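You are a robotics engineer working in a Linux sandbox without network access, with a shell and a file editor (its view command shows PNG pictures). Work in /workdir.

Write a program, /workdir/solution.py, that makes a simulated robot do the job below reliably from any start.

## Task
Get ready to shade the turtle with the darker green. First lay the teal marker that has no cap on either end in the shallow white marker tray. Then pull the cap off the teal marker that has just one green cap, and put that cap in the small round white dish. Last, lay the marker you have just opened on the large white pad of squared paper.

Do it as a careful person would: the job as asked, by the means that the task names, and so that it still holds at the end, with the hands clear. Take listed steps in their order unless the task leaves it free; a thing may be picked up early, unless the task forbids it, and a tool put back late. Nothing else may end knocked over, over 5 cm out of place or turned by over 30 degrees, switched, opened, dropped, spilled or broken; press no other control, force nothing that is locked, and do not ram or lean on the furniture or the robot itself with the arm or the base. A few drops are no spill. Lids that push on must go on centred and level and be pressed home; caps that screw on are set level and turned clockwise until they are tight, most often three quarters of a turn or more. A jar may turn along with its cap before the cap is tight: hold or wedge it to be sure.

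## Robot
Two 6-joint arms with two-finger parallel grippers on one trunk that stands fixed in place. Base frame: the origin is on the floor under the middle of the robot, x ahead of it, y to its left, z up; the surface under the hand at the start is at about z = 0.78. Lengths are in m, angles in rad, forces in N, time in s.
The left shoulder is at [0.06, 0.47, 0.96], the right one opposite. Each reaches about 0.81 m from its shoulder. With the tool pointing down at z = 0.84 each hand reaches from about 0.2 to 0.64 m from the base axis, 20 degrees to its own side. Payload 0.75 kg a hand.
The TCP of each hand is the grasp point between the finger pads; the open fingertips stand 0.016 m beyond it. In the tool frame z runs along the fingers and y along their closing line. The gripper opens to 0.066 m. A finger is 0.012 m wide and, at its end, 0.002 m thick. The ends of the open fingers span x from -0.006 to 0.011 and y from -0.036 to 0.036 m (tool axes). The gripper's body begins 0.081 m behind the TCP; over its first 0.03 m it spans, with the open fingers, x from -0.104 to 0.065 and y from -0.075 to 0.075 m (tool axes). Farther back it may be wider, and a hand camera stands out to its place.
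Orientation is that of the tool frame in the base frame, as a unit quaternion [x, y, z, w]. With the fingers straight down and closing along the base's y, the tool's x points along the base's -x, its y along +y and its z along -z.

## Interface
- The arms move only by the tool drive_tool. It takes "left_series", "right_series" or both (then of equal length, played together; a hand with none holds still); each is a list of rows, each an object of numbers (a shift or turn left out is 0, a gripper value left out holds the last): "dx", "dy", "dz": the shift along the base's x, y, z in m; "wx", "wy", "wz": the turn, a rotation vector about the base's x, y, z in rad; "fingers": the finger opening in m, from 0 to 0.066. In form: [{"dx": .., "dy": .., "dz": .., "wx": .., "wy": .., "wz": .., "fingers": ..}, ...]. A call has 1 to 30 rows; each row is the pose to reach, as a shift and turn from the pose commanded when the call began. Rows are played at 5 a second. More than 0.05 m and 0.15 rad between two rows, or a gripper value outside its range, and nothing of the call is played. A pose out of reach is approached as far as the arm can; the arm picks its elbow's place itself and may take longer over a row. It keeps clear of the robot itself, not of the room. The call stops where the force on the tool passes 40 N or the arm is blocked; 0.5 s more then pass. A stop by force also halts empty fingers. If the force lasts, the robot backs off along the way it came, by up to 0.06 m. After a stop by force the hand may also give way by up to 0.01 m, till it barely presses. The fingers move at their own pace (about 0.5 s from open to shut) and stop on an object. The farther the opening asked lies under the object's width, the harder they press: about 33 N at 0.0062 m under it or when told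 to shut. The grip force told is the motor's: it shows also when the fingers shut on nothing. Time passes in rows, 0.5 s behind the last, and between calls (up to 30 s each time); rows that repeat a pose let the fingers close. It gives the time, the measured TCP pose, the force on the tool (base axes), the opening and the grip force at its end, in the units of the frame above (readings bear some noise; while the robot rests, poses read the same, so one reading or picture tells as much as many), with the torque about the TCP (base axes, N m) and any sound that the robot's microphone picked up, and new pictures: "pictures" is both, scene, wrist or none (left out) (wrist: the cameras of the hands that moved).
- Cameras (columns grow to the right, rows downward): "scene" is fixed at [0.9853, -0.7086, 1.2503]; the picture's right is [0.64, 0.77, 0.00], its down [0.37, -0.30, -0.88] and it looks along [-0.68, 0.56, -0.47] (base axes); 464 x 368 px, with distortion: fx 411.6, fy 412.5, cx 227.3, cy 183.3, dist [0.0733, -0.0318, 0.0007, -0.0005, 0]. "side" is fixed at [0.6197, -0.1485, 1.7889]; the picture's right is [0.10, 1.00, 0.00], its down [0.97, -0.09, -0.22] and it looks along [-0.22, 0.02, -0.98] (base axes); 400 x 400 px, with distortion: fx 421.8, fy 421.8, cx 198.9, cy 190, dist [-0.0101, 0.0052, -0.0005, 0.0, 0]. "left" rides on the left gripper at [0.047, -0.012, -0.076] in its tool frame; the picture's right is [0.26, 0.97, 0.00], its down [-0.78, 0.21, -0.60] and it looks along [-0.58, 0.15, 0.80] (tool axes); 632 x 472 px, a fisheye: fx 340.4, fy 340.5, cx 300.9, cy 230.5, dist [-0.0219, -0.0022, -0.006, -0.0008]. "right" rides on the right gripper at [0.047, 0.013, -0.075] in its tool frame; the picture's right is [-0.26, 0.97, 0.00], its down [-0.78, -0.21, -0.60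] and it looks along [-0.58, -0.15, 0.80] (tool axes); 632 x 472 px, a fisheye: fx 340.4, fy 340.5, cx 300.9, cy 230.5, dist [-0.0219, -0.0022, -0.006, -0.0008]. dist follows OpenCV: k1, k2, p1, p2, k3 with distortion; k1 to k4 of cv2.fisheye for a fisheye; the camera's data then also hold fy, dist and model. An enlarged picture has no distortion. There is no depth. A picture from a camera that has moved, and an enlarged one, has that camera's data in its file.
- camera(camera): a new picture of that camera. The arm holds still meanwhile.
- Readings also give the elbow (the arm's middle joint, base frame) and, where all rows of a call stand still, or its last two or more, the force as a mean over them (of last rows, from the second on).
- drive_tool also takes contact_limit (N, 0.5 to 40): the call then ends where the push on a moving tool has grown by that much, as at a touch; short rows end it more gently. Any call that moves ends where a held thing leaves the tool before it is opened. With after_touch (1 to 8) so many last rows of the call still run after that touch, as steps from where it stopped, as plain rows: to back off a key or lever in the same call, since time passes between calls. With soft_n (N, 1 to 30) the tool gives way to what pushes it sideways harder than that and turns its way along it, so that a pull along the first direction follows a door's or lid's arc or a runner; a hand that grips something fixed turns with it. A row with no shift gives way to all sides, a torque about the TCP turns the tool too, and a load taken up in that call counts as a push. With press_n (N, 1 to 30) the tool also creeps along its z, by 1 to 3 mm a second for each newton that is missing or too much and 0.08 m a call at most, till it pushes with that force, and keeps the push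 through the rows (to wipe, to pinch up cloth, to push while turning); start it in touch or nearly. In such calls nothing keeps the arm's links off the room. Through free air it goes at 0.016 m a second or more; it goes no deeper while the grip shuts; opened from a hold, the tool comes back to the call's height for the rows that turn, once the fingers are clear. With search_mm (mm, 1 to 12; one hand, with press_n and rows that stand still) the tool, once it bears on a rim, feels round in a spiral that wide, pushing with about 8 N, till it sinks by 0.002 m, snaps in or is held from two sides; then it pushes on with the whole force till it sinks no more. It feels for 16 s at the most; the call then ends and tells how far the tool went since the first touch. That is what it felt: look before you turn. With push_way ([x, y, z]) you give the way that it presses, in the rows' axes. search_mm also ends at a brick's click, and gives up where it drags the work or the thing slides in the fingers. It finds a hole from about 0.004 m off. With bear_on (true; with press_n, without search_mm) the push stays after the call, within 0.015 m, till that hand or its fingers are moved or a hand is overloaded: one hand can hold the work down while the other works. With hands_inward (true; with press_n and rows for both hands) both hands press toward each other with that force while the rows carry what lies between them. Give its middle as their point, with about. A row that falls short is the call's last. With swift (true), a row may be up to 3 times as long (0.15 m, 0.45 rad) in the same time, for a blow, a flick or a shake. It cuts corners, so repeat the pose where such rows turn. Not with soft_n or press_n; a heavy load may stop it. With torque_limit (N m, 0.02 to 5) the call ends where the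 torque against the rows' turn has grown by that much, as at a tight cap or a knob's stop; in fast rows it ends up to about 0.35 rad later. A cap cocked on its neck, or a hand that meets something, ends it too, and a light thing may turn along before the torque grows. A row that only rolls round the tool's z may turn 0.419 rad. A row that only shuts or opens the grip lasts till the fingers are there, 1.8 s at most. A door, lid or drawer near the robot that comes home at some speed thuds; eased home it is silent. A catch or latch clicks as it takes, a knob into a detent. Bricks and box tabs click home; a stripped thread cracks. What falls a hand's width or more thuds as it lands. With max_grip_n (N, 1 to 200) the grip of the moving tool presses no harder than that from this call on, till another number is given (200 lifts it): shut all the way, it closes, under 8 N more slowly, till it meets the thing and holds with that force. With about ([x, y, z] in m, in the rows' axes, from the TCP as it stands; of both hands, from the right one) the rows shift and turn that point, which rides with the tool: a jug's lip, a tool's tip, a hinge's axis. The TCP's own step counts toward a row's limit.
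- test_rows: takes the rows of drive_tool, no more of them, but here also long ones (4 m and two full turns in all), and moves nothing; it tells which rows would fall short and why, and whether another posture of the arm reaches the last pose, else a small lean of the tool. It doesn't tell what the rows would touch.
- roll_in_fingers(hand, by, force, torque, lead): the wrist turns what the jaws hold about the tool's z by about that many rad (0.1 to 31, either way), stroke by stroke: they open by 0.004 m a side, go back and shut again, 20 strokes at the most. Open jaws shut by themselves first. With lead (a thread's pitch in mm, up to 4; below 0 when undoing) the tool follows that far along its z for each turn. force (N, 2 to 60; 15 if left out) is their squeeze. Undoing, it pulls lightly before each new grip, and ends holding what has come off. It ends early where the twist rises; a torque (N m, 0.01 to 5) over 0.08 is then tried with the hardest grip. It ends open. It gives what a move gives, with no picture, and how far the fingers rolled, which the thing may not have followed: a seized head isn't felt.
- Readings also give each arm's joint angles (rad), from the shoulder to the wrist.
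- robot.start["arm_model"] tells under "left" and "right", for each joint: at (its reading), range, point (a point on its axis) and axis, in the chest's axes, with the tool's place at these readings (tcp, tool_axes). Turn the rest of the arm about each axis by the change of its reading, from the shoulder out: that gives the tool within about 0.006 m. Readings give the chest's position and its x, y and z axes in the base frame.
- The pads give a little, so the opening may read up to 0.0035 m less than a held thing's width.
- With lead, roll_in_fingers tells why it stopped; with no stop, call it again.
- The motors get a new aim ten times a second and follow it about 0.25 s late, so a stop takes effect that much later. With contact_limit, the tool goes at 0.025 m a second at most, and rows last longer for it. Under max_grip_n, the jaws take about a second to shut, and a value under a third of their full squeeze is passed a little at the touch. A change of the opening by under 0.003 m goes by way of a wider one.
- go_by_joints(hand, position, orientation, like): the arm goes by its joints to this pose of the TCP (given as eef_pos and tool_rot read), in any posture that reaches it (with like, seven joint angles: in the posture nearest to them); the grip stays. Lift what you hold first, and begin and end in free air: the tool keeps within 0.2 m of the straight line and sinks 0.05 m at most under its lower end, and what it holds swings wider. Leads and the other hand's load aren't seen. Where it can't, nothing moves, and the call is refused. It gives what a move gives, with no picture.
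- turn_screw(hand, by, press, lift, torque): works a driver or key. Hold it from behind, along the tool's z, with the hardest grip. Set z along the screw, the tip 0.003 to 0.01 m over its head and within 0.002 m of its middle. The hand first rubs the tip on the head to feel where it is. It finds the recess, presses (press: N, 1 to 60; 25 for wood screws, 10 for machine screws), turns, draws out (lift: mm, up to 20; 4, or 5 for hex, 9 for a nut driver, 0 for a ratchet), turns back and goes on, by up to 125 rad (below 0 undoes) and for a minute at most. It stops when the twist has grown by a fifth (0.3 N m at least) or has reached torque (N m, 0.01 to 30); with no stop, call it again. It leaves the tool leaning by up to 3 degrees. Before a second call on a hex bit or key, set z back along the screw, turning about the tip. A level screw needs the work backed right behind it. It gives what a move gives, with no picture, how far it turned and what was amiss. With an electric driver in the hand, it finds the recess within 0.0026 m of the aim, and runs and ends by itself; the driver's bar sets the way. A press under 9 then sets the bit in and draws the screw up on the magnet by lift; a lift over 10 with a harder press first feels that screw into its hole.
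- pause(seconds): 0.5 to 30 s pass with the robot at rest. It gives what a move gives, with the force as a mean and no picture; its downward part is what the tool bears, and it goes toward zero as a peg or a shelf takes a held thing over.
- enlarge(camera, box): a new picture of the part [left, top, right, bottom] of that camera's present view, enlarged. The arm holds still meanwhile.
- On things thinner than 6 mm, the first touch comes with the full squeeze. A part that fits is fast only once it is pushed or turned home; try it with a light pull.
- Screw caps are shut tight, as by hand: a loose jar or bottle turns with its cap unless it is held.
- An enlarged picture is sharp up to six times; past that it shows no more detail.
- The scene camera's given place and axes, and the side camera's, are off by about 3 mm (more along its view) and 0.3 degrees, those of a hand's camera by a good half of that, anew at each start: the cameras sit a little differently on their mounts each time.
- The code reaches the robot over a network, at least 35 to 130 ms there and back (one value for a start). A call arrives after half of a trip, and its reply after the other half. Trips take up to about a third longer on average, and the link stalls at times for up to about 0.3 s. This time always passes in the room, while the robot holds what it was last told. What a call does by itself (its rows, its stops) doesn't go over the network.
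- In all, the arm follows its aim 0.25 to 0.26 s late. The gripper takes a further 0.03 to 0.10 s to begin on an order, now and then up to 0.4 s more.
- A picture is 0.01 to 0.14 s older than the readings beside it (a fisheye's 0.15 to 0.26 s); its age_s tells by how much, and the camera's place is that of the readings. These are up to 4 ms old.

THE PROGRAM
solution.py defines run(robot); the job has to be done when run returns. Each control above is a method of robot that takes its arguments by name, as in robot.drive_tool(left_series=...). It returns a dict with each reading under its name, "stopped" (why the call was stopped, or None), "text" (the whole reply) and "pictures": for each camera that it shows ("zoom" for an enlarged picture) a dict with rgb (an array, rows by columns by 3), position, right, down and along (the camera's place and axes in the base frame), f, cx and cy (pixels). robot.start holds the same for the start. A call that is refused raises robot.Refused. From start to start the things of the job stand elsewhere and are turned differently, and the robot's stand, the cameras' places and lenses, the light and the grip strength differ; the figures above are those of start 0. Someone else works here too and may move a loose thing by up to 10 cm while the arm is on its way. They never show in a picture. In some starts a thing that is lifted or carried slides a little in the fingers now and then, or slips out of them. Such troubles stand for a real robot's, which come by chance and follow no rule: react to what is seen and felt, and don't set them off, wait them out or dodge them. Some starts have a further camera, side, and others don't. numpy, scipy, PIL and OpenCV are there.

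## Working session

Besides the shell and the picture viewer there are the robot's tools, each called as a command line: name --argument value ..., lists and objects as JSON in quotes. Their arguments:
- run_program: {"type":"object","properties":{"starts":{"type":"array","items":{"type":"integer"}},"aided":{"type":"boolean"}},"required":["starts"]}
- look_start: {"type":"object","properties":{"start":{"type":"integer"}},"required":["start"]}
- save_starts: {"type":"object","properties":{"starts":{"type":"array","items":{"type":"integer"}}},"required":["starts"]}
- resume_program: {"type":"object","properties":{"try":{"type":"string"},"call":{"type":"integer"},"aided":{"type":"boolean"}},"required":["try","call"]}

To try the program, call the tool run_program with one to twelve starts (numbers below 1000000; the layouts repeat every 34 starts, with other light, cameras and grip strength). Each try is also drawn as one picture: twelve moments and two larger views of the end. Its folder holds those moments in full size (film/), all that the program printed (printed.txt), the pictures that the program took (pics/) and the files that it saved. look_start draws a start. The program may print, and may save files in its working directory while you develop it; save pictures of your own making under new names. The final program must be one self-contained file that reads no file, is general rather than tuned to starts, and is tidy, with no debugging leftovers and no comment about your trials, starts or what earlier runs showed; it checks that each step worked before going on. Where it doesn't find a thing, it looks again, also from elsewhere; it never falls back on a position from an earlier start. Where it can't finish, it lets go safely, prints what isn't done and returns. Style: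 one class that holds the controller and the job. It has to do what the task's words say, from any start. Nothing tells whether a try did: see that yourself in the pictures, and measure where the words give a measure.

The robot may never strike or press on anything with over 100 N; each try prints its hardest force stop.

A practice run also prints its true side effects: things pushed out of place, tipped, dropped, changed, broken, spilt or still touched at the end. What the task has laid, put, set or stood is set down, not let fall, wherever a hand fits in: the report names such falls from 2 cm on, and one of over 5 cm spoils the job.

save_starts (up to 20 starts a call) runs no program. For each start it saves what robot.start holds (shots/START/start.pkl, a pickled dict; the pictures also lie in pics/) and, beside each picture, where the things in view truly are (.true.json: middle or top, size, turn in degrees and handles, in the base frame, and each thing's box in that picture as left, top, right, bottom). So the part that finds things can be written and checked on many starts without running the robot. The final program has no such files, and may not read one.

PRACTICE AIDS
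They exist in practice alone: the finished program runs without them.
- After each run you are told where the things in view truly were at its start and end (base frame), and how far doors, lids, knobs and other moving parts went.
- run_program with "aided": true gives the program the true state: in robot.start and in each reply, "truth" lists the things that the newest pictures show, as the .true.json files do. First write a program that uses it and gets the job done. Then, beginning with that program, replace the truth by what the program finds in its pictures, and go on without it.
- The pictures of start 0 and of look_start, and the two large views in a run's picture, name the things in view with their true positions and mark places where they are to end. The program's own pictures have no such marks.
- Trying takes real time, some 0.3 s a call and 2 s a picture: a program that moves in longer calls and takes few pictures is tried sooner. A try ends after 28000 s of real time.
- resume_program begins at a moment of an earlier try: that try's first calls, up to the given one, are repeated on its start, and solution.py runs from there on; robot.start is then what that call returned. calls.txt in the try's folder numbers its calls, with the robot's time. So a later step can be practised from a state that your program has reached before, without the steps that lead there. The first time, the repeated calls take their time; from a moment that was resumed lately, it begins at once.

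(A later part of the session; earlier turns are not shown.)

```bash
cd /workdir/dev; cat p4_job.py; cat t3.py t4.py
```

```text
    # ------------------------------------------------------------ finding

    def floor(self, point):
        """The height of what a thing at this point lies on."""
        for holder, height in FLOORS.items():
            found = self.known.get(holder)
            if found and margin(holder, (point[None] - found.place) @ found.axes) > 0:
                return TABLE + height
        return TABLE

    def obstacles(self, *but):
        """The discs that each thing but these takes up, as it was last seen."""
        return {name: SHAPES[name].bars @ found.axes.T + found.place * [1, 1, 0]
                for name, found in self.known.items() if name not in but and found.likely}

    def room(self, points, *but):
        """How far each point keeps off all things but these."""
        return clearance(points, np.vstack([np.zeros((0, 3)), *self.obstacles(*but).values()]))

    def identify(self, name, views, middle, radius):
        """The thing as these views show it, or None. Half seen, it counts only where it was seen before."""
        shape, last = SHAPES[name], self.known.get(name)
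        middle = np.r_[middle[:2], (TABLE if name in FLOORS else self.floor(middle)) + shape.rest]
        for thing in candidates(views, shape, middle, radius):
            moved = np.linalg.norm((thing.place - last.place)[:2]) if last else 0
            spine = thing.place + np.outer([-0.03, 0, 0.03], thing.axes[:, 0])
            another = name not in FLOORS and self.room(spine, name, "dish").max() < 0.004
            too_far = moved > 0.2 and name not in self.lost
            stayed = last and last.likely and moved < 0.012
            if thing.likely and (stayed or thing.checked and thing.seen > 0.5 and not another and not too_far):
                if last and shape.turns == 36 and thing.axes[:, 0] @ last.axes[:, 0] < 0:
                    thing.axes = thing.axes * [-1, -1, 1]
                return thing
        return None

    def outlooks(self, hand, name):
        """Views to seek a thing in, each with a middle and a radius: from here first, then from elsewhere."""
        last, axes = self.known.get(name), self.pose(hand)[1]
        for aside in [None, *ASIDES] if last else []:
            if aside is not None:
                step = turn(tool_yaw(axes) * UP) @ aside * [1, 1, not self.grips[hand]]
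                tip = draw_in(self.arms[hand], np.r_[last.place[:2], TABLE + CARRY] + step, axes)
                self.make_room(hand, tip)
                self.travel(hand, tip, axes)
            view = self.look(hand)
            self.check_grip(hand, [view])
            if not SHAPES[name].wide:
                yield [view], last.place, 0.14
            yield [view, self.overview(last.place)], last.place, 0.14
        for middle in MIDDLES:
            yield [self.overview(middle)], middle, 0.3
        self.put_back(hand)
        for tip, axes in LOOKOUTS[hand]:
            self.make_room(hand, tip)
            self.travel(hand, tip, axes)
            yield outlook_from(self.look(hand))

    def locate(self, hand, *names):
        """Seek a thing, which may show as any of these, and tell as which it does."""
        for outlook in self.outlooks(hand, names[0]):
            for name in names:
                thing = self.identify(name, *outlook)
                if thing:
                    self.known[name] = thing
                    self.lost.discard(name)
                    return name
        self.lost.update(set(names) - {"cap"})  # other green caps lie about, so a far one is never taken
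        raise RuntimeError(f"the {names[0]} is not to be seen")

    def survey(self):
        """Map the table, calibrate both arms from their lookouts, and find the things of the job."""
        views = {hand: {} for hand in HANDS}
        for lookout in (0, 1, 2, 3) * 2:
            if all(lookout in views[hand] for hand in HANDS):
                continue
            self.move({hand: LOOKOUTS[hand][lookout] for hand in HANDS})
            first = self.table_map is None
            if first:
                self.map_table()
            for hand in HANDS:
                view = self.seat_camera(hand) if first else self.look(hand)
                if hand in self.calibrated:
                    views[hand][lookout] = view
        if not all(views.values()):
            raise RuntimeError("the hand pictures don't match the scene camera's")
        self.park("left")
        for name, hand in (("tray", "right"), ("pad", "right"), ("dish", "left"),
                           ("capped marker", "right"), ("bare marker", "right")):
            finds = [self.identify(name, *outlook_from(view)) for view in views[hand].values()]
            if any(finds):
                self.known[name] = max(filter(None, finds), key=lambda thing: thing.match * thing.seen)
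            else:
                self.locate(hand, name)

    # ------------------------------------------------------------ handling

    def held_pose(self, hand):
        if not self.grips[hand]:
            raise RuntimeError(f"the {hand} hand is empty")
        return thing_pose(self.grips[hand], *self.pose(hand))

    def check_grip(self, hand, views):
        """Measure how the held thing sits in the fingers. False if the views don't show it there."""
        grip, (tip, axes) = self.grips[hand], self.pose(hand)
        if not grip:
            return False
        freedom = [0.012, 0.003, 0.004, 0, 0.08 * (grip.name != "cap"), 0.03]
        thing = fit(views, SHAPES[grip.name], *thing_pose(grip.first, tip, axes), freedom)
        if thing.likely:
            grip.place, grip.axes = axes.T @ (thing.place - tip), axes.T @ thing.axes
        return thing.likely

    def forget_grip(self, hand):
        """The hand holds nothing any more; its thing is to be sought below where it was."""
        place, axes = self.held_pose(hand)
        self.known[self.grips[hand].name] = Record(place=place, axes=turn(heading(axes[:, 0]) * UP), likely=False)
        self.grips[hand] = None

    def shut(self, hand, grip):
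        self.fingers(hand, 0.0)
        if not 0.0095 < self.arms[hand].opening < 0.0165:
            self.fingers(hand, GAPE)
            raise RuntimeError(f"the {hand} hand has missed the {grip.name}")
        self.grips[hand], grip.taken = grip, self.pose(hand)
        self.known.pop(grip.name, None)

    def let_go(self, hand):
        """Open just enough, and rise straight up."""
        self.forget_grip(hand)
        self.fingers(hand, 0.026)
        tip, axes = self.pose(hand)
        self.move({hand: (np.r_[tip[:2], TABLE + CRUISE], axes)}, 0.01)

    def set_down(self, *hands):
        """Lay whatever these hands hold on what is below it, lowering them together."""
        goals = {}
        for hand in hands:
            if self.grips[hand]:
                place, (tip, axes) = self.held_pose(hand)[0], self.pose(hand)
                goals[hand] = tip + (self.floor(place) + THICK / 2 + HOVER - place[2]) * UP, axes
        if goals:
            self.move(goals, 0.008)
        for hand in goals:
            if self.grips[hand]:
                self.let_go(hand)

    def put_back(self, hand):
        """Lay whatever the hand holds down where it was taken."""
        if self.grips[hand]:
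            tip, axes = self.grips[hand].taken
            self.make_room(hand, tip)
            self.travel(hand, np.r_[tip[:2], TABLE + CARRY], axes)
            self.set_down(hand)

    def park(self, hand):
        self.put_back(hand)
        self.travel(hand, *LOOKOUTS[hand][0])

    def make_room(self, hand, point):
        """Take the other hand off to its own side if it is near this point."""
        other, side = ("left", 1) if hand == "right" else ("right", -1)
        tip, axes = self.pose(other)
        if np.linalg.norm((tip - point)[:2]) < 0.2:
            self.travel(other, np.array([0.36, point[1] + side * 0.24, max(tip[2], TABLE + CARRY)]), axes)

    def grasp_spots(self, name):
        """Spots to grip a lying thing at: in line with it and at its middle, unless a finger has no room there."""
        found, grip = self.known[name], make_grip(name)
        bars = {other: (discs - found.place * [1, 1, 0]) @ found.axes for other, discs in self.obstacles(name).items()}
        bars[name] = SHAPES[name].bars
        blades = (np.array(finger_parts(GAPE)[:2]) - TIP - grip.place) @ grip.axes
        tips, roots = blades[:, :4].reshape(-1, 3), blades[:, 4:].reshape(-1, 3)
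        places, spots = box(GRIP_SHIFTS[name], np.linspace(-0.009, 0.009, 13), (0,)), []
        for way in (0,) if name == "capped marker" else (0, np.pi):
            for skew in np.linspace(-0.6, 0.6, 9):
                room = 0.009
                for other, discs in bars.items():
                    share = (SHAPES[other].rest - tips[:, 2:] - THICK / 2) / (roots - tips)[:, 2:]
                    outline = np.vstack([tips, tips + share * (roots - tips)]) @ turn((way + skew) * UP).T
                    room = np.minimum(room, clearance(places[:, None] + outline, discs).min(axis=1))
                merits = 10 * room - np.abs(places) @ [0.3, 1, 0] - 0.1 * abs(skew)
                spots += [(merit, place, way + skew) for merit, place in zip(merits, places)]
        return spots

    def spot_pose(self, grip, target, spot):
        """The hand's pose for a spot on the target."""
        found = self.known[target]
        height = TABLE + FLOORS[target] + HOVER if target in FLOORS else self.floor(found.place)
        place = np.r_[(found.place + found.axes @ spot[1])[:2], height + THICK / 2]
        return hand_pose(grip, place, found.axes @ turn(spot[2] * UP))

    def rank_spots(self, hand, grip, target):
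        """The spots on the target, the best first; a long stretch or swing of the arm counts against one."""
        def cost(spot):
            pose = self.spot_pose(grip, target, spot)
            stretch = np.linalg.norm(wrist_offset(self.arms[hand], *pose))
            return 0.15 * max(stretch - 0.52, 0) + 0.002 * abs(self.swing(hand, *pose)) - spot[0]

        return sorted(SPOTS[target] if target in SPOTS else self.grasp_spots(target), key=cost)

    def aim(self, hand, grip, target, spots):
        """The hand's pose for the first of these spots that it reaches; those before are dropped."""
        while spots:
            tip, axes = self.spot_pose(grip, target, spots[0])
            if all(self.reaches(hand, tip + rise * UP, axes) for rise in (0, 0.05)):
                return tip, axes
            spots.pop(0)
        raise RuntimeError(f"the {target} is out of the {hand} hand's reach")

    def approach(self, hand, grip, target, rises):
        """Go down to a spot on the target, finding the target anew at each height and following it."""
        spots, stage, loaded = self.rank_spots(hand, grip, target), 0, self.grips[hand]
        tip, axes = self.aim(hand, grip, target, spots)
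        for _ in range(8):
            self.make_room(hand, tip)
            self.travel(hand, tip + rises[stage] * UP, axes)
            before = self.known[target].place
            self.locate(hand, target)
            if loaded and not self.grips[hand]:
                raise RuntimeError(f"the {grip.name} is no longer in the hand")
            if np.linalg.norm(self.known[target].place - before) > 0.02:
                spots = self.rank_spots(hand, grip, target)
            tip, axes = self.aim(hand, grip, target, spots)
            offset = self.pose(hand)[0] - tip
            miss = np.linalg.norm(offset[:2]) + 0.05 * abs(self.swing(hand, tip, axes))
            if stage == len(rises) - 1 and miss < 0.007 and offset[2] < 0.004:
                return
            stage = 0 if miss > 0.025 else min(stage + 1, len(rises) - (1 if miss < 0.007 else 2))
        raise RuntimeError(f"the {hand} hand can't settle on the {target}")

    def hover(self, hand, *names):
        """Look at a lying thing from above, with the fingers wide, and tell as which of these it shows."""
        grip = make_grip(names[0])
        tip, axes = self.aim(hand, grip, names[0], self.rank_spots(hand, grip, names[0]))
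        self.make_room(hand, tip)
        self.travel(hand, tip + 0.1 * UP, axes)
        if self.arms[hand].opening < 0.06:
            self.fingers(hand, 0.066)
        return self.locate(hand, *names)

    def pick(self, hand, name):
        grip = make_grip(name)
        self.fingers(hand, GAPE)
        self.approach(hand, grip, name, (0.07, 0.028, 0))
        place, axes = thing_pose(grip, *self.pose(hand))
        self.shut(hand, make_grip(name, (self.known[name].place - place) @ axes[:, 0]))
        tip, axes = self.pose(hand)
        self.move({hand: (np.r_[tip[:2], TABLE + CARRY], axes)}, 0.008)
        if not self.check_grip(hand, [self.look(hand)]):
            self.set_down(hand)
            raise RuntimeError(f"the {hand} hand hasn't got hold of the {name}")

    def lies_in(self, hand, name, holder):
        thing = self.known[name]
        if np.linalg.norm((thing.place - self.known[holder].place)[:2]) > 0.16:
            return False
        self.locate(hand, holder)
        half = (0.01 if name == "cap" else 0.066) * thing.axes[:, 0]
        found = self.known[holder]
        return margin(holder, (thing.place + [-half, half] - found.place) @ found.axes) > 0

    def put(self, hand, name, holder):
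        """Bring a thing into its holder, unless it is seen to lie there. True once it is seen there."""
        if not self.grips[hand]:
            self.hover(hand, name)
            if self.lies_in(hand, name, holder):
                return True
            self.pick(hand, name)
        self.approach(hand, self.grips[hand], holder, (0.035, 0))
        self.let_go(hand)
        return False

    # ------------------------------------------------------------ pulling the cap off

    def meeting_pose(self):
        """Where the marker is held for both hands to reach it, its cap to the left and clear of the dish."""
        def room(place):
            return min(0.04, self.room(place + box((0,), (0, 0.06, 0.12), (0,)), "cap").min())

        axes = turn(np.pi / 2 * UP)
        places = box((0.38, 0.34, 0.41, 0.3), (-0.06, -0.09, -0.12), (TABLE + CARRY + DEPTH,))
        for place in sorted(places, key=room, reverse=True):
            if self.reaches("left", *self.cap_pose(place, axes)):
                return place, axes
        raise RuntimeError("the hands find no place to meet")

    @staticmethod
    def cap_pose(place, axes):
        """The left hand's pose on the cap of a marker with this pose."""
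        return hand_pose(make_grip("cap"), place + CAP_AT * axes[:, 0], turn(heading(-axes[:, 0]) * UP))

    def grip_cap(self):
        """Bring the left hand in from above and behind the cap, both cameras watching it, and shut."""
        self.fingers("left", 0.04)
        for back in (0.07, 0.025, 0, 0, 0, 0):
            place, axes = self.held_pose("right")
            tip, pointing = self.cap_pose(place, axes)
            self.move({"left": (tip + back * (axes[:, 0] + UP), pointing)}, max(0.005, back / 3))
            if not self.check_grip("right", [self.look(hand) for hand in HANDS]):
                raise RuntimeError("the capped marker isn't seen in the right hand")
            if self.grips["right"].place[0] < -0.004:
                raise RuntimeError("the marker is gripped too near its cap")
            miss = (self.cap_pose(*self.held_pose("right"))[0] - self.pose("left")[0]) @ axes
            if (np.abs(miss) < [0.005, 0.003, 0.003]).all():
                return self.shut("left", make_grip("cap"))
        raise RuntimeError("the left hand can't settle on the cap")

    def uncap(self):
        """Hold the marker in the right hand and pull its cap off with the left. True once they are seen apart."""
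        self.set_down(*HANDS)
        self.park("left")
        after_pull = ["opened marker"] if "opened marker" in self.known else []
        if self.hover("right", *after_pull, "capped marker") == "opened marker":
            return True
        for name in ("opened marker", "cap"):
            self.known.pop(name, None)
        self.pick("right", "capped marker")
        self.travel("right", *hand_pose(self.grips["right"], *self.meeting_pose()))
        self.grip_cap()
        along = self.held_pose("right")[1][:, 0]
        self.grips["right"].name = "opened marker"
        self.move({hand: (self.pose(hand)[0] + way * along, self.pose(hand)[1])
                   for hand, way in (("left", 0.04), ("right", -0.02))}, 0.004)
        views = [self.look(hand) for hand in HANDS]
        return all(self.check_grip(hand, views) for hand in HANDS)

    # ------------------------------------------------------------ the whole job

    def persist(self, placing):
        """Try a step till it is seen to be done."""
        for _ in range(7):
            try:
                if self.put(*placing) if placing else self.uncap():
                    return
            except (RuntimeError, self.robot.Refused) as setback:
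                print(f"Setback: {setback}.")
        raise RuntimeError("too many setbacks")

    def run(self):
        try:
            self.survey()
            for deed, placing in STEPS:
                self.persist(placing)
                self.undone.remove(deed)
            for deed, placing in STEPS:
                if placing:
                    self.undone.append(deed)
                    self.persist(placing)
                    self.undone.remove(deed)
        except (RuntimeError, self.robot.Refused) as reason:
            print(f"Giving up: {reason}.")
        for hand in HANDS:
            try:
                self.park(hand)
            except (RuntimeError, self.robot.Refused) as reason:
                print(f"The {hand} hand isn't parked: {reason}.")
        print("Not done: " + "; ".join(self.undone) + "." if self.undone else "The job is done.")


def run(robot):
    MarkerJob(robot).run()


import pickle, io, builtins, time as _time, traceback
np.set_printoptions(precision=1, suppress=True, linewidth=250)
LOG=open('log.txt','w')
def log(*a): builtins.print(*a,file=LOG); LOG.flush()
def print(*a): builtins.print(*a); log('#####',*a)
TN={'bare marker':'light green marker','capped marker':'dark green marker','opened marker':'dark green marker','cap':'dark green brush tip cap','tray':'marker tray','pad':'grid paper pad','dish':'bead dish'}
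class Spy:
    def __init__(s, robot): s.r=robot; s.start=robot.start; s.Refused=robot.Refused; s.truth={}; s.n=0; s.note(robot.start)
    def note(s, r):
        if 'left_eef_pos' in r: s.last=r
        t=r.get('truth') or []
        if isinstance(t,dict): t=t.get('things',[x for v in t.values() if isinstance(v,list) for x in v])
        for x in t:
            if 'centre' in x:
                o=s.truth.get(x['name'])
                if o and np.linalg.norm(np.subtract(o['centre'],x['centre']))>.004 and x['centre'][2]<.8 and o['centre'][2]<.8: log('   TRUTH-MOVED',x['name'],o['centre'],o.get('yaw'),'->',x['centre'],x.get('yaw'))
                s.truth[x['name']]=x
        if r.get('stopped'): print('   STOP call',s.n,r.get('time'),r['stopped'][:150])
        for l in r.get('text','').split('\n'):
            if 'sound' in l or 'short' in l: log('   TEXT',l[:200])
    def __getattr__(s,n):
        def f(**k):
            assert s.n<700,'too long'
            r=getattr(s.r,n)(**k); s.n+=1; s.note(r); return r
        return f
_cand=candidates
def candidates(views,shape,middle,radius):
    for t in _cand(views,shape,middle,radius):
        log('      cand',t.place*1000,f"{np.degrees(heading(t.axes[:,0])):.0f} m{t.match:.2f} s{t.seen:.2f}",'likely' if t.likely else 'no','checked' if t.checked else '?'); yield t
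_fit=fit
def fit(*a):
    global LASTFIT
    LASTFIT=_fit(*a); return LASTFIT
class Dev(MarkerJob):
    def keep(s,v,hand):
        v.id=len(s.views)
        s.views.append(dict(hand=hand,v={k:getattr(v,k) for k in ('place','axes','fisheye','focal','centre','dist')},png=cv2.imencode('.jpg',v.rgb,[cv2.IMWRITE_JPEG_QUALITY,97,cv2.IMWRITE_JPEG_SAMPLING_FACTOR,cv2.IMWRITE_JPEG_SAMPLING_FACTOR_444])[1],hidden=cv2.imencode('.png',(v.colours.sum(2)==0).astype(np.uint8))[1],truth=dict(s.robot.truth),pose={h:s.pose(h) for h in HANDS},opening={h:s.arms[h].opening for h in HANDS},grips={h:dict(vars(g),first=vars(g.first)) if g else None for h,g in s.grips.items()},call=s.robot.n))
        return v
    def look(s,hand,view=None):
        v=s.keep(super().look(hand,view),hand); e=s.errors
        log('look',v.id,hand,'call',s.robot.n,s.pose(hand)[0]*1000,np.round(getattr(v,'matches',0),2).tolist(),'off',np.degrees(e[OFFSETS[hand]]),'loc',e[LOCAL[hand]][:3]*1000)
        return v
    def overview(s,m): return s.keep(super().overview(m),'scene')
    def tr(s,name,place,axes):
        t=s.robot.truth.get(TN[name])
        if not t: return ''
        e=place-t['centre']
        if 'marker' in name: e=e+.0145*axes[:,0]*(1 if name!='bare marker' else -np.sign(e@axes[:,0]))
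        if name=='dish': e[2]-=.016
        return f"ERR {e*1000} true yaw {t.get('yaw')} tilt {t.get('tilt')}"
    def identify(s,name,views,middle,radius):
        t=_time.time(); k=ok=super().identify(name,views,middle,radius)
        log('  identify',name,[v.id for v in views],radius,f'{_time.time()-t:.1f}s','FOUND '+f"m{k.match:.2f} s{k.seen:.2f} "+s.tr(name,k.place,k.axes) if ok else 'NOT FOUND')
        return ok
    def check_grip(s,hand,views):
        ok=super().check_grip(hand,views); g=s.grips[hand]
        if g:
            t=LASTFIT; n=g.first
            log('  grip',hand,g.name,[v.id for v in views],'OK' if ok else 'BAD',f"m{t.match:.2f} s{t.seen:.2f}",'shift',n.axes.T@(g.place-n.place)*1000,'rot',np.degrees(turn_vector(n.axes.T@g.axes)),f'pitch {np.degrees(np.arcsin(t.axes[2,0])):.1f}',s.tr(g.name,t.place,t.axes))
        return ok
    def move(s,goals,pace=0.025):
        try: super().move(goals,pace)
        finally:
            for h,(t,a) in goals.items(): log('   move',h,t*1000,f'yaw {np.degrees(wrap(tool_yaw(a))):.0f}','err',(s.pose(h)[0]-t)*1000,f"{np.degrees(np.linalg.norm(turn_vector(s.pose(h)[1]@a.T))):.1f}",'F',s.robot.last[h+'_wrist_force'],'op',s.arms[h].opening,'t',s.robot.last['time'])
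    def fingers(s,hand,o):
        super().fingers(hand,o); log('   fingers',hand,o,s.arms[hand].opening,s.robot.last[hand+'_gripper_force'])
    def persist(s,p):
        log('=== step',p); super().persist(p)
def run(robot):
    j=Dev(Spy(robot)); j.views=[]; t=_time.time()
    try: j.run()
    finally: pickle.dump(j.views,open('views.pkl','wb')); log('real',_time.time()-t,'cpu',_time.process_time())


class Faulty(Dev):
    P_DROP, P_MOVE = .6, .5
    def setup(s):
        s.rng=np.random.RandomState(int(abs(sum(s.robot.start['left_joint angles'])*1e3+s.scene.focal[0]*1e2))+SALT)
        s.drops={n:s.rng.uniform(.15,1.) for n in ('bare marker','capped marker','cap','opened marker') if s.rng.rand()<s.P_DROP}
        s.shifts={n:s.rng.randint(0,3) for n in ('bare marker','capped marker','tray','pad','dish') if s.rng.rand()<s.P_MOVE}
        s.pull=s.rng.choice(['','left','right','after']); s.lift=s.rng.choice(['','','bare marker','capped marker'])
        print('FAULTS',{k:round(v,2) for k,v in s.drops.items()},s.shifts,'pull',s.pull,'lift',s.lift)
    def shift(s,name):
        k=s.known[name]; d=level(s.rng.uniform(0,6.3))*s.rng.uniform(.05,.1)
        k.place=k.place+d
        if name!='dish': k.axes=turn(UP*s.rng.uniform(-.4,.4))@k.axes
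        log('##### FAULT shift',name,d*1000)
    def hover(s,hand,*names):
        if s.shifts.get(names[0]) in (0,1): s.shifts.pop(names[0]); s.shift(names[0])
        return super().hover(hand,*names)
    def approach(s,hand,grip,target,rises):
        if target in s.shifts: s.shifts.pop(target); s.shift(target)
        return super().approach(hand,grip,target,rises)
    def move(s,goals,pace=0.025):
        if s.pull and pace==.004:
            h=s.pull; s.pull=''; log('##### FAULT pull',h)
            if h=='after':
                super().move(goals,pace); h='left'
                s.robot.drive_tool(**{h+'_series':[{'fingers':.024}]*4})
            else:
                s.robot.drive_tool(**{h+'_series':[{'fingers':.024}]*4})
                if h=='left': super().move(goals,pace)
                else: super().move({'right':(s.pose('right')[0]+.03*UP,s.pose('right')[1])},.01)
            s.read(s.robot.drive_tool(**{h+'_series':[{'fingers':0}]*4}))
            raise RuntimeError('a move was cut short')
        for h,(t,a) in goals.items():
            g=s.grips[h]; p,r=s.pose(h)
            if g and g.name==s.lift and t[2]>p[2]+.02:
                s.lift=''; super().move(goals,pace); log('##### FAULT lift',g.name)
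                s.robot.drive_tool(**{h+'_series':[{'fingers':.024}]*4})
                s.read(s.robot.drive_tool(**{h+'_series':[{'fingers':0}]*4}))
                raise RuntimeError('a move was cut short')
            if g and g.name in s.drops and len(goals)==1 and np.linalg.norm((t-p)[:2])>.025:
                k=s.drops.pop(g.name); sw=s.swing(h,t,a)
                super().move({h:(p+k*(t-p),turn(k*sw*UP)@r)},pace)
                log('##### FAULT drop',g.name,s.pose(h)[0]*1000)
                s.robot.drive_tool(**{h+'_series':[{'fingers':.024}]*4})
                s.read(s.robot.drive_tool(**{h+'_series':[{'fingers':0}]*4}))
                raise RuntimeError('a move was cut short')
        super().move(goals,pace)
def run(robot):
    j=Faulty(Spy(robot)); j.views=[]; j.setup(); t=_time.time()
    try: j.run()
    finally: pickle.dump(j.views,open('views.pkl','wb')); log('real',_time.time()-t,'cpu',_time.process_time())
SALT=0
```

```bash
cd /workdir; ls; ls tries 2>/dev/null | tail -20; cat dev/rep.sh dev/st.py dev/ed.py; d=$(ls -d */015_start36 2>/dev/null); echo $d; grep -n "FAULT\|#####\|TEXT\|identify dish\|TRUTH-MOVED" $d/log.txt | head -60
```

```text
dev
pics
runs
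shots
solution.py
start0
# summary of dev logs
for d in /workdir/runs/$1_*; do echo "== $(basename $d) $(tail -n1 $d/log.txt | cut -c1-60)"; grep -E "#####|TEXT|BAD" $d/log.txt | grep -v "job is done" | cut -c1-${2:-170} | head -${3:-8}; done
import re,glob,sys,numpy as np
for d in sorted(glob.glob(f'/workdir/runs/{sys.argv[1]}_*')):
    L=open(d+'/log.txt').read(); o=[]
    F=[(np.linalg.norm(eval(f)),h) for h,f in re.findall(r'move (\w+) .* F (\[.*?\])',L)]
    E=[np.linalg.norm(np.array(e.split(),float)) for e in re.findall(r'move .* err \[(.*?)\]',L)][8:]
    for n in ('bare marker','capped marker','opened marker','cap','tray','pad','dish'):
        m=[float(x) for x in re.findall(rf'identify {n} \[.* FOUND m([\d.]+)',L)]
        o.append(f"{n[:4]} {min(m):.2f}" if m else '')
    G=re.findall(r'grip .* OK m([\d.]+).* pitch (\S+) ERR \[(.*?)\] .*tilt (\d+)',L)
    z=[float(g[2].split()[2]) for g in G]; tilt=[abs(int(g[3])-90) for g in G]
    N=[int(float(x)) for x in re.findall(r'look .*?\] \[([\d.]+),',L)]
    nf=len(re.findall('NOT FOUND',L[L.find('=== step'):]))
    print(d.split('_')[-1][5:],f"F{max(F)[0]:.0f}{max(F)[1][0]} err{max(E):.1f}",' '.join(o),f"gz {min(z):.1f}..{max(z):.1f} tilt{max(tilt)}" if G else '',f"nomatch{len(re.findall(r'look .*?. 0(.0)? off',L))} NF{nf} BAD{L.count('BAD')}",L.split('\n')[-2][:9])
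def sub(f,a,b):
    s=open(f).read(); assert s.count(a)==1,(f,a,s.count(a))
    open(f,'w').write(s.replace(a,b))
def between(f,a,b,new):
    s=open(f).read(); i=s.index(a); j=s.index(b,i); open(f,'w').write(s[:i]+new+s[j:])
runs/015_start36
1:##### FAULTS {'bare marker': 0.64, 'opened marker': 0.2} {'capped marker': 1, 'pad': 0, 'dish': 0} pull after lift capped marker
62:  identify dish [2] 0.33 0.5s NOT FOUND
64:  identify dish [4] 0.33 0.1s FOUND m0.88 s0.90 ERR [-3.9 -0.5  0. ] true yaw -6.0 tilt 0
73:  identify dish [6] 0.33 0.4s NOT FOUND
82:  identify dish [8] 0.33 0.6s NOT FOUND
140:##### FAULT drop bare marker [ 325.  -356.4  824.2]
141:##### The bare marker has slipped out of the right hand.
142:##### Setback: a move was cut short.
195:##### FAULT shift capped marker [ 28.8 -72.9   0. ]
221:##### FAULT lift capped marker
222:##### The capped marker has slipped out of the right hand.
223:##### Setback: a move was cut short.
269:##### FAULT pull after
272:##### The cap has slipped out of the left hand.
273:##### Setback: a move was cut short.
275:   TRUTH-MOVED dark green marker [0.381, -0.064, 0.791] 0.0 -> [0.381, -0.063, 0.786] 0.0
294:  identify dish [49] 0.14 0.0s FOUND m0.86 s0.58 ERR [-2.6  0.6  0. ] true yaw -6.0 tilt 0
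316:##### FAULT shift dish [-61.5 -16.1   0. ]
321:  identify dish [54] 0.14 0.0s NOT FOUND
323:  identify dish [54, 55] 0.14 0.1s NOT FOUND
328:  identify dish [56] 0.14 0.0s NOT FOUND
330:  identify dish [56, 57] 0.14 0.1s NOT FOUND
331:   TEXT left hand out of reach, approached as far as the arm can: row 9 (row 9: the arm would meet the robot's body; short by 0.01 m and 0.0 rad)
337:  identify dish [58] 0.14 0.1s NOT FOUND
339:  identify dish [58, 59] 0.14 0.0s NOT FOUND
348:  identify dish [60] 0.3 0.5s NOT FOUND
357:  identify dish [61] 0.3 0.2s NOT FOUND
360:  identify dish [62] 0.3 0.1s NOT FOUND
363:   TRUTH-MOVED dark green brush tip cap [0.311, 0.009, 0.793] -138.0 -> [0.325, 0.025, 0.787] 42.0
376:  identify dish [63] 0.33 0.8s NOT FOUND
387:  identify dish [64] 0.33 0.2s NOT FOUND
391:  identify dish [65] 0.33 0.1s FOUND m0.87 s0.87 ERR [-2.4  0.9  0. ] true yaw -14.0 tilt 0
392:##### Setback: the cap is no longer in the hand.
400:  identify dish [67] 0.14 0.0s FOUND m0.92 s0.69 ERR [-2.2  0.8  0. ] true yaw -14.0 tilt 0
426:  identify dish [72] 0.14 0.0s FOUND m0.90 s0.52 ERR [-3.   0.2  0. ] true yaw -14.0 tilt 0
432:  identify dish [73] 0.14 0.0s FOUND m0.92 s0.40 ERR [-2.   0.6  0. ] true yaw -14.0 tilt 0
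442:  identify dish [75] 0.14 0.0s FOUND m0.93 s0.83 ERR [-2.8  0.6  0. ] true yaw -14.0 tilt 0
469:##### FAULT shift pad [ -3.1 -71.    0. ]
471:##### FAULT drop opened marker [ 405.9 -141.6  824.8]
472:##### The opened marker has slipped out of the right hand.
473:##### Setback: a move was cut short.
515:   TRUTH-MOVED dark green marker [0.494, -0.292, 0.796] 35.0 -> [0.495, -0.292, 0.79] 35.0
541:  identify dish [99] 0.14 0.0s FOUND m0.93 s0.81 ERR [-2.9  0.3  0. ] true yaw -14.0 tilt 0
552:##### The job is done.
```

```bash
cd /workdir; sed -n 290,400p runs/015_start36/log.txt | cut -c1-220
```

```text
      cand [323.   13.3 786.5] 47 m0.90 s1.00 likely checked
  identify cap [48] 0.14 0.2s FOUND m0.90 s1.00 ERR [-4.   1.3 -0.5] true yaw -90.0 tilt 90
look 49 left call 182 [380.4  48.6 884.5] [122.0, 0.21, 0.1] off [ 0.7  0.3 -1.  -2.5  2.3 -2. ] loc [ 0.  -0.1 -0.1]
      cand [254.4  11.6 813. ] 0 m0.86 s0.58 likely checked
  identify dish [49] 0.14 0.0s FOUND m0.86 s0.58 ERR [-2.6  0.6  0. ] true yaw -6.0 tilt 0
   fingers left 0.034 0.0337 0.0
   move left [330.1  21.  870. ] yaw -133 err [ 0.  -0.1 -0.1] 0.2 F [-13.6, 14.9, -0.8] op 0.0337 t 381.7
   move left [330.1  21.  861.5] yaw -133 err [-1.  -0.1 -0.9] 0.4 F [4.3, -4.4, 5.6] op 0.0337 t 383.3
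   move left [330.1  21.  853.5] yaw -133 err [ 0.5 -0.4  0.9] 0.1 F [3.1, -3.3, 5.6] op 0.0337 t 384.9
look 50 left call 188 [330.5  20.3 854.4] [49.0, 0.15, 0.72] off [ 0.7  0.3 -1.  -2.5  2.3 -2. ] loc [ 0.1 -0.5  0.1]
      cand [323.   13.3 786.5] 50 m0.89 s1.00 likely checked
  identify cap [50] 0.14 0.4s FOUND m0.89 s1.00 ERR [-4.   1.3 -0.5] true yaw -90.0 tilt 90
   move left [329.7  21.4 819.5] yaw -130 err [-0.7  0.6 -0. ] 0.4 F [4.0, -3.7, 4.6] op 0.0337 t 389.4
   move left [329.7  21.4 811.5] yaw -130 err [ 0.1 -0.8  0. ] 0.3 F [-12.8, 13.3, 3.3] op 0.0337 t 391.3
look 51 left call 192 [329.6  20.3 811.8] [25.0, 0.15, 1.04] off [ 0.7  0.3 -1.  -2.5  2.3 -2. ] loc [-0.3 -0.5  0.2]
      cand [323.   13.3 786.5] 46 m0.94 s0.97 likely checked
  identify cap [51] 0.14 0.4s FOUND m0.94 s0.97 ERR [-4.   1.3 -0.5] true yaw -90.0 tilt 90
   move left [330.2  20.9 791.5] yaw -134 err [2.4 0.7 0.3] 0.5 F [-11.8, 13.2, 4.2] op 0.0337 t 395.1
   move left [330.2  20.9 783.5] yaw -134 err [-1.8  1.3 -0.1] 0.3 F [3.3, -0.6, 4.4] op 0.0337 t 396.9
look 52 left call 196 [328.2  22.1 783.2] [22.0, 0.14, 1.41] off [ 0.7  0.3 -1.  -2.5  2.3 -2. ] loc [-0.3 -0.6  0.2]
      cand [323.2  13.5 786.5] 49 m0.94 s0.86 likely checked
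  identify cap [52] 0.14 0.5s FOUND m0.94 s0.86 ERR [-3.8  1.5 -0.5] true yaw -90.0 tilt 90
   fingers left 0.0 0.0125 33.1
   move left [328.3  21.7 824. ] yaw -134 err [ 0.8 -1.5 -0.9] 0.4 F [0.1, 0.6, -8.6] op 0.0125 t 403.1
look 53 left call 200 [329.2  20.3 823.3] [32.0, 0.15, 0.17] off [ 0.8  0.3 -1.  -2.5  2.3 -2. ] loc [-0.2 -0.2 -0. ]
  grip left cap [53] OK m0.94 s0.70 shift [-0.  -0.2  1.2] rot [-0.  -0.  -0.1] pitch -0.3 ERR [-3.5  0.4  0.6] true yaw 71.0 tilt 90
##### FAULT shift dish [-61.5 -16.1   0. ]
   move left [199.2   2.8 827.2] yaw -130 err [-0.8  1.2  0.7] 0.4 F [9.0, -15.6, -4.0] op 0.0125 t 408.2
look 54 left call 203 [198.8   3.1 828.7] [21.0, 0.21, 2.7] off [ 0.7  0.4 -1.2 -2.5  2.4 -2. ] loc [-0.1 -0.5  0.6]
  grip left cap [54] OK m0.89 s0.35 shift [-0.4 -0.5  1.1] rot [-0. -0.  0.] pitch 0.1 ERR [-2.5 -0.6 -0.2] true yaw -75.0 tilt 90
      cand [253.7  11.2 813. ] 0 m0.93 s0.41 likely ?
  identify dish [54] 0.14 0.0s NOT FOUND
      cand [254.3  11.5 813. ] 0 m0.66 s0.88 no checked
  identify dish [54, 55] 0.14 0.1s NOT FOUND
   move left [261.   29.6 824. ] yaw -130 err [ 0.3 -1.2  0.7] 0.2 F [-9.7, 13.4, 0.9] op 0.0122 t 413.1
look 56 left call 207 [261.2  28.3 824.4] [24.0, 0.48, 0.78] off [ 0.7  0.4 -1.2 -2.5  2.4 -2. ] loc [-0.4 -0.4  0.1]
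  grip left cap [56] OK m0.76 s0.70 shift [-0.  -0.7  0.5] rot [0. 0. 0.] pitch 0.0 ERR [-3.6  0.5 -1.1] true yaw -135.0 tilt 90
      cand [254.6  11.6 813. ] 0 m0.93 s0.47 likely checked
  identify dish [56] 0.14 0.0s NOT FOUND
      cand [254.6  11.6 813. ] 0 m0.66 s0.83 no checked
  identify dish [56, 57] 0.14 0.1s NOT FOUND
   TEXT left hand out of reach, approached as far as the arm can: row 9 (row 9: the arm would meet the robot's body; short by 0.01 m and 0.0 rad)
   move left [131.3 -31.  824. ] yaw -130 err [60.5 26.2 -1.2] 2.0 F [8.3, 12.8, -0.6] op 0.0122 t 417.4
look 58 left call 211 [192.3  -4.8 823.5] [18.0, 0.11, 1.46] off [ 0.7  0.4 -1.3 -2.5  2.4 -2.1] loc [-0.1 -0.2  0.7]
  grip left cap [58] OK m0.89 s0.30 shift [ 0.  -0.   0.5] rot [ 0.  -0.   0.3] pitch -0.9 ERR [-2.7 -0.3 -1.1] true yaw 31.0 tilt 89
      cand [253.7  10.9 813. ] 0 m0.95 s0.28 no ?
      cand [ 208.9 -107.7  813. ] 0 m0.33 s0.39 no checked
  identify dish [58] 0.14 0.1s NOT FOUND
      cand [253.7  10.9 813. ] 0 m0.64 s0.85 no checked
  identify dish [58, 59] 0.14 0.0s NOT FOUND
      cand [ 476.4 -197.8  813. ] 0 m0.25 s0.99 no checked
      cand [ 474.1 -271.6  813. ] 0 m0.37 s1.00 no checked
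      cand [ 517.8 -460.7  813. ] 0 m0.35 s1.00 no checked
      cand [ 287.4 -396.   813. ] 0 m0.26 s0.82 no checked
      cand [ 522.9 -553.4  813. ] 0 m0.33 s1.00 no checked
      cand [ 379.1 -399.1  813. ] 0 m0.30 s0.83 no checked
      cand [ 566.2 -275.1  813. ] 0 m0.30 s1.00 no checked
      cand [ 288.3 -473.4  813. ] 0 m0.25 s0.89 no checked
  identify dish [60] 0.3 0.5s NOT FOUND
      cand [ 479.2 -176.8  813. ] 0 m0.36 s0.99 no checked
      cand [ 474.4 -271.6  813. ] 0 m0.37 s1.00 no checked
      cand [ 566.2 -276.8  813. ] 0 m0.29 s1.00 no checked
      cand [ 569.5 -222.9  813. ] 0 m0.21 s1.00 no checked
      cand [ 195.4 -228.   813. ] 0 m0.45 s0.49 no checked
      cand [254.4  12.4 813. ] 0 m0.45 s0.59 no checked
      cand [ 287.4 -376.5  813. ] 0 m0.22 s0.84 no checked
      cand [ 379.1 -368.7  813. ] 0 m0.27 s0.83 no checked
  identify dish [61] 0.3 0.2s NOT FOUND
      cand [254.5  11.8 813. ] 0 m0.55 s0.80 no checked
      cand [ 479.5 -176.3  813. ] 0 m0.35 s1.00 no checked
  identify dish [62] 0.3 0.1s NOT FOUND
   move left [328.3  21.7 824. ] yaw -134 err [-16.5  -5.3   9. ] 2.0 F [-12.8, 14.3, 1.3] op 0.0122 t 423.8
   move left [311.8  16.4 785.8] yaw -135 err [ 3.9 -0.6  3.1] 0.8 F [4.2, -2.8, 7.7] op 0.0122 t 426.4
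   TRUTH-MOVED dark green brush tip cap [0.311, 0.009, 0.793] -138.0 -> [0.325, 0.025, 0.787] 42.0
   fingers left 0.026 0.0263 0.0
   move left [314.   16.5 870. ] yaw -135 err [-1.9  1.8 -3.3] 0.5 F [0.1, -0.9, -9.0] op 0.0263 t 431.1
   move left [ 320.  300. 1030.] yaw 170 err [-3.5 -2.2 -0.9] 0.9 F [12.3, -8.2, 3.3] op 0.0263 t 435.5
look 63 left call 222 [ 316.2  298.7 1028. ] [49.0, 0.37, 1.34] off [ 0.7  0.4 -1.2 -2.5  2.4 -2.1] loc [-0.2  0.4 -0.1]
      cand [740.2 186.9 813. ] 0 m0.49 s0.65 no checked
      cand [548.4 354.  813. ] 0 m0.30 s0.69 no checked
      cand [539.4 307.1 813. ] 0 m0.21 s0.97 no checked
      cand [749.5 416.6 813. ] 0 m0.52 s0.53 no checked
      cand [659.1 416.4 813. ] 0 m0.50 s0.42 no checked
      cand [501.4 239.5 813. ] 0 m0.30 s0.49 no checked
      cand [605.7 306.9 813. ] 0 m0.13 s0.99 no checked
      cand [580.5 247.1 813. ] 0 m0.16 s0.67 no checked
  identify dish [63] 0.33 0.8s NOT FOUND
   move left [ 330.  120. 1000.] yaw -150 err [0.5 0.5 0.7] 0.4 F [-11.2, 12.5, -4.3] op 0.0263 t 440.8
look 64 left call 225 [ 331.   119.7 1001. ] [128.0, 0.29, 0.22] off [ 0.7  0.4 -1.2 -2.5  2.4 -2.1] loc [ 0.2  0.  -0.1]
      cand [507.4 202.2 813. ] 0 m0.73 s0.36 likely checked
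      cand [546.9 314.1 813. ] 0 m0.22 s1.00 no checked
      cand [641.  405.3 813. ] 0 m0.16 s0.98 no checked
      cand [526.2 359.3 813. ] 0 m0.23 s0.83 no checked
      cand [296.7  55.5 813. ] 0 m0.21 s0.83 no checked
      cand [353.4  11.9 813. ] 0 m0.14 s0.98 no checked
      cand [243.   -2.8 813. ] 0 m0.87 s0.14 no ?
      cand [621.8 212.2 813. ] 0 m0.30 s0.36 no ?
  identify dish [64] 0.33 0.2s NOT FOUND
   move left [ 280.   70. 1040.] yaw 170 err [ 1.5 -0.3  1.2] 0.3 F [-11.6, 19.7, -11.5] op 0.0263 t 447.0
look 65 left call 228 [ 282.    69.8 1042.1] [193.0, 0.35, 3.8] off [ 0.7  0.4 -1.2 -2.5  2.4 -2.1] loc [0.7 0.3 0.6]
      cand [241.6  -3.1 813. ] 0 m0.87 s0.87 likely checked
  identify dish [65] 0.33 0.1s FOUND m0.87 s0.87 ERR [-2.4  0.9  0. ] true yaw -14.0 tilt 0
##### Setback: the cap is no longer in the hand.
   move left [310.1  10.1 883.5] yaw -134 err [-0.2  0.5 -1. ] 0.4 F [2.7, -4.4, 6.3] op 0.0263 t 454.7
   fingers left 0.066 0.0661 0.0
look 66 left call 232 [309.6  10.8 881.1] [90.0, 0.2, 0.14] off [ 0.7  0.4 -1.2 -2.5  2.4 -2.1] loc [ 0.  -0.1  0.1]
      cand [322.5  25.7 786.5] 46 m0.86 s1.00 likely checked
  identify cap [66] 0.14 0.3s FOUND m0.86 s1.00 ERR [-2.5  0.7 -0.5] true yaw 42.0 tilt 90
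look 67 left call 234 [309.6  11.2 880. ] [88.0, 0.22, 0.29] off [ 0.7  0.4 -1.2 -2.5  2.4 -2.1] loc [ 0.3 -0.1 -0.1]
      cand [241.8  -3.2 813. ] 0 m0.92 s0.69 likely checked
  identify dish [67] 0.14 0.0s FOUND m0.92 s0.69 ERR [-2.2  0.8  0. ] true yaw -14.0 tilt 0
```

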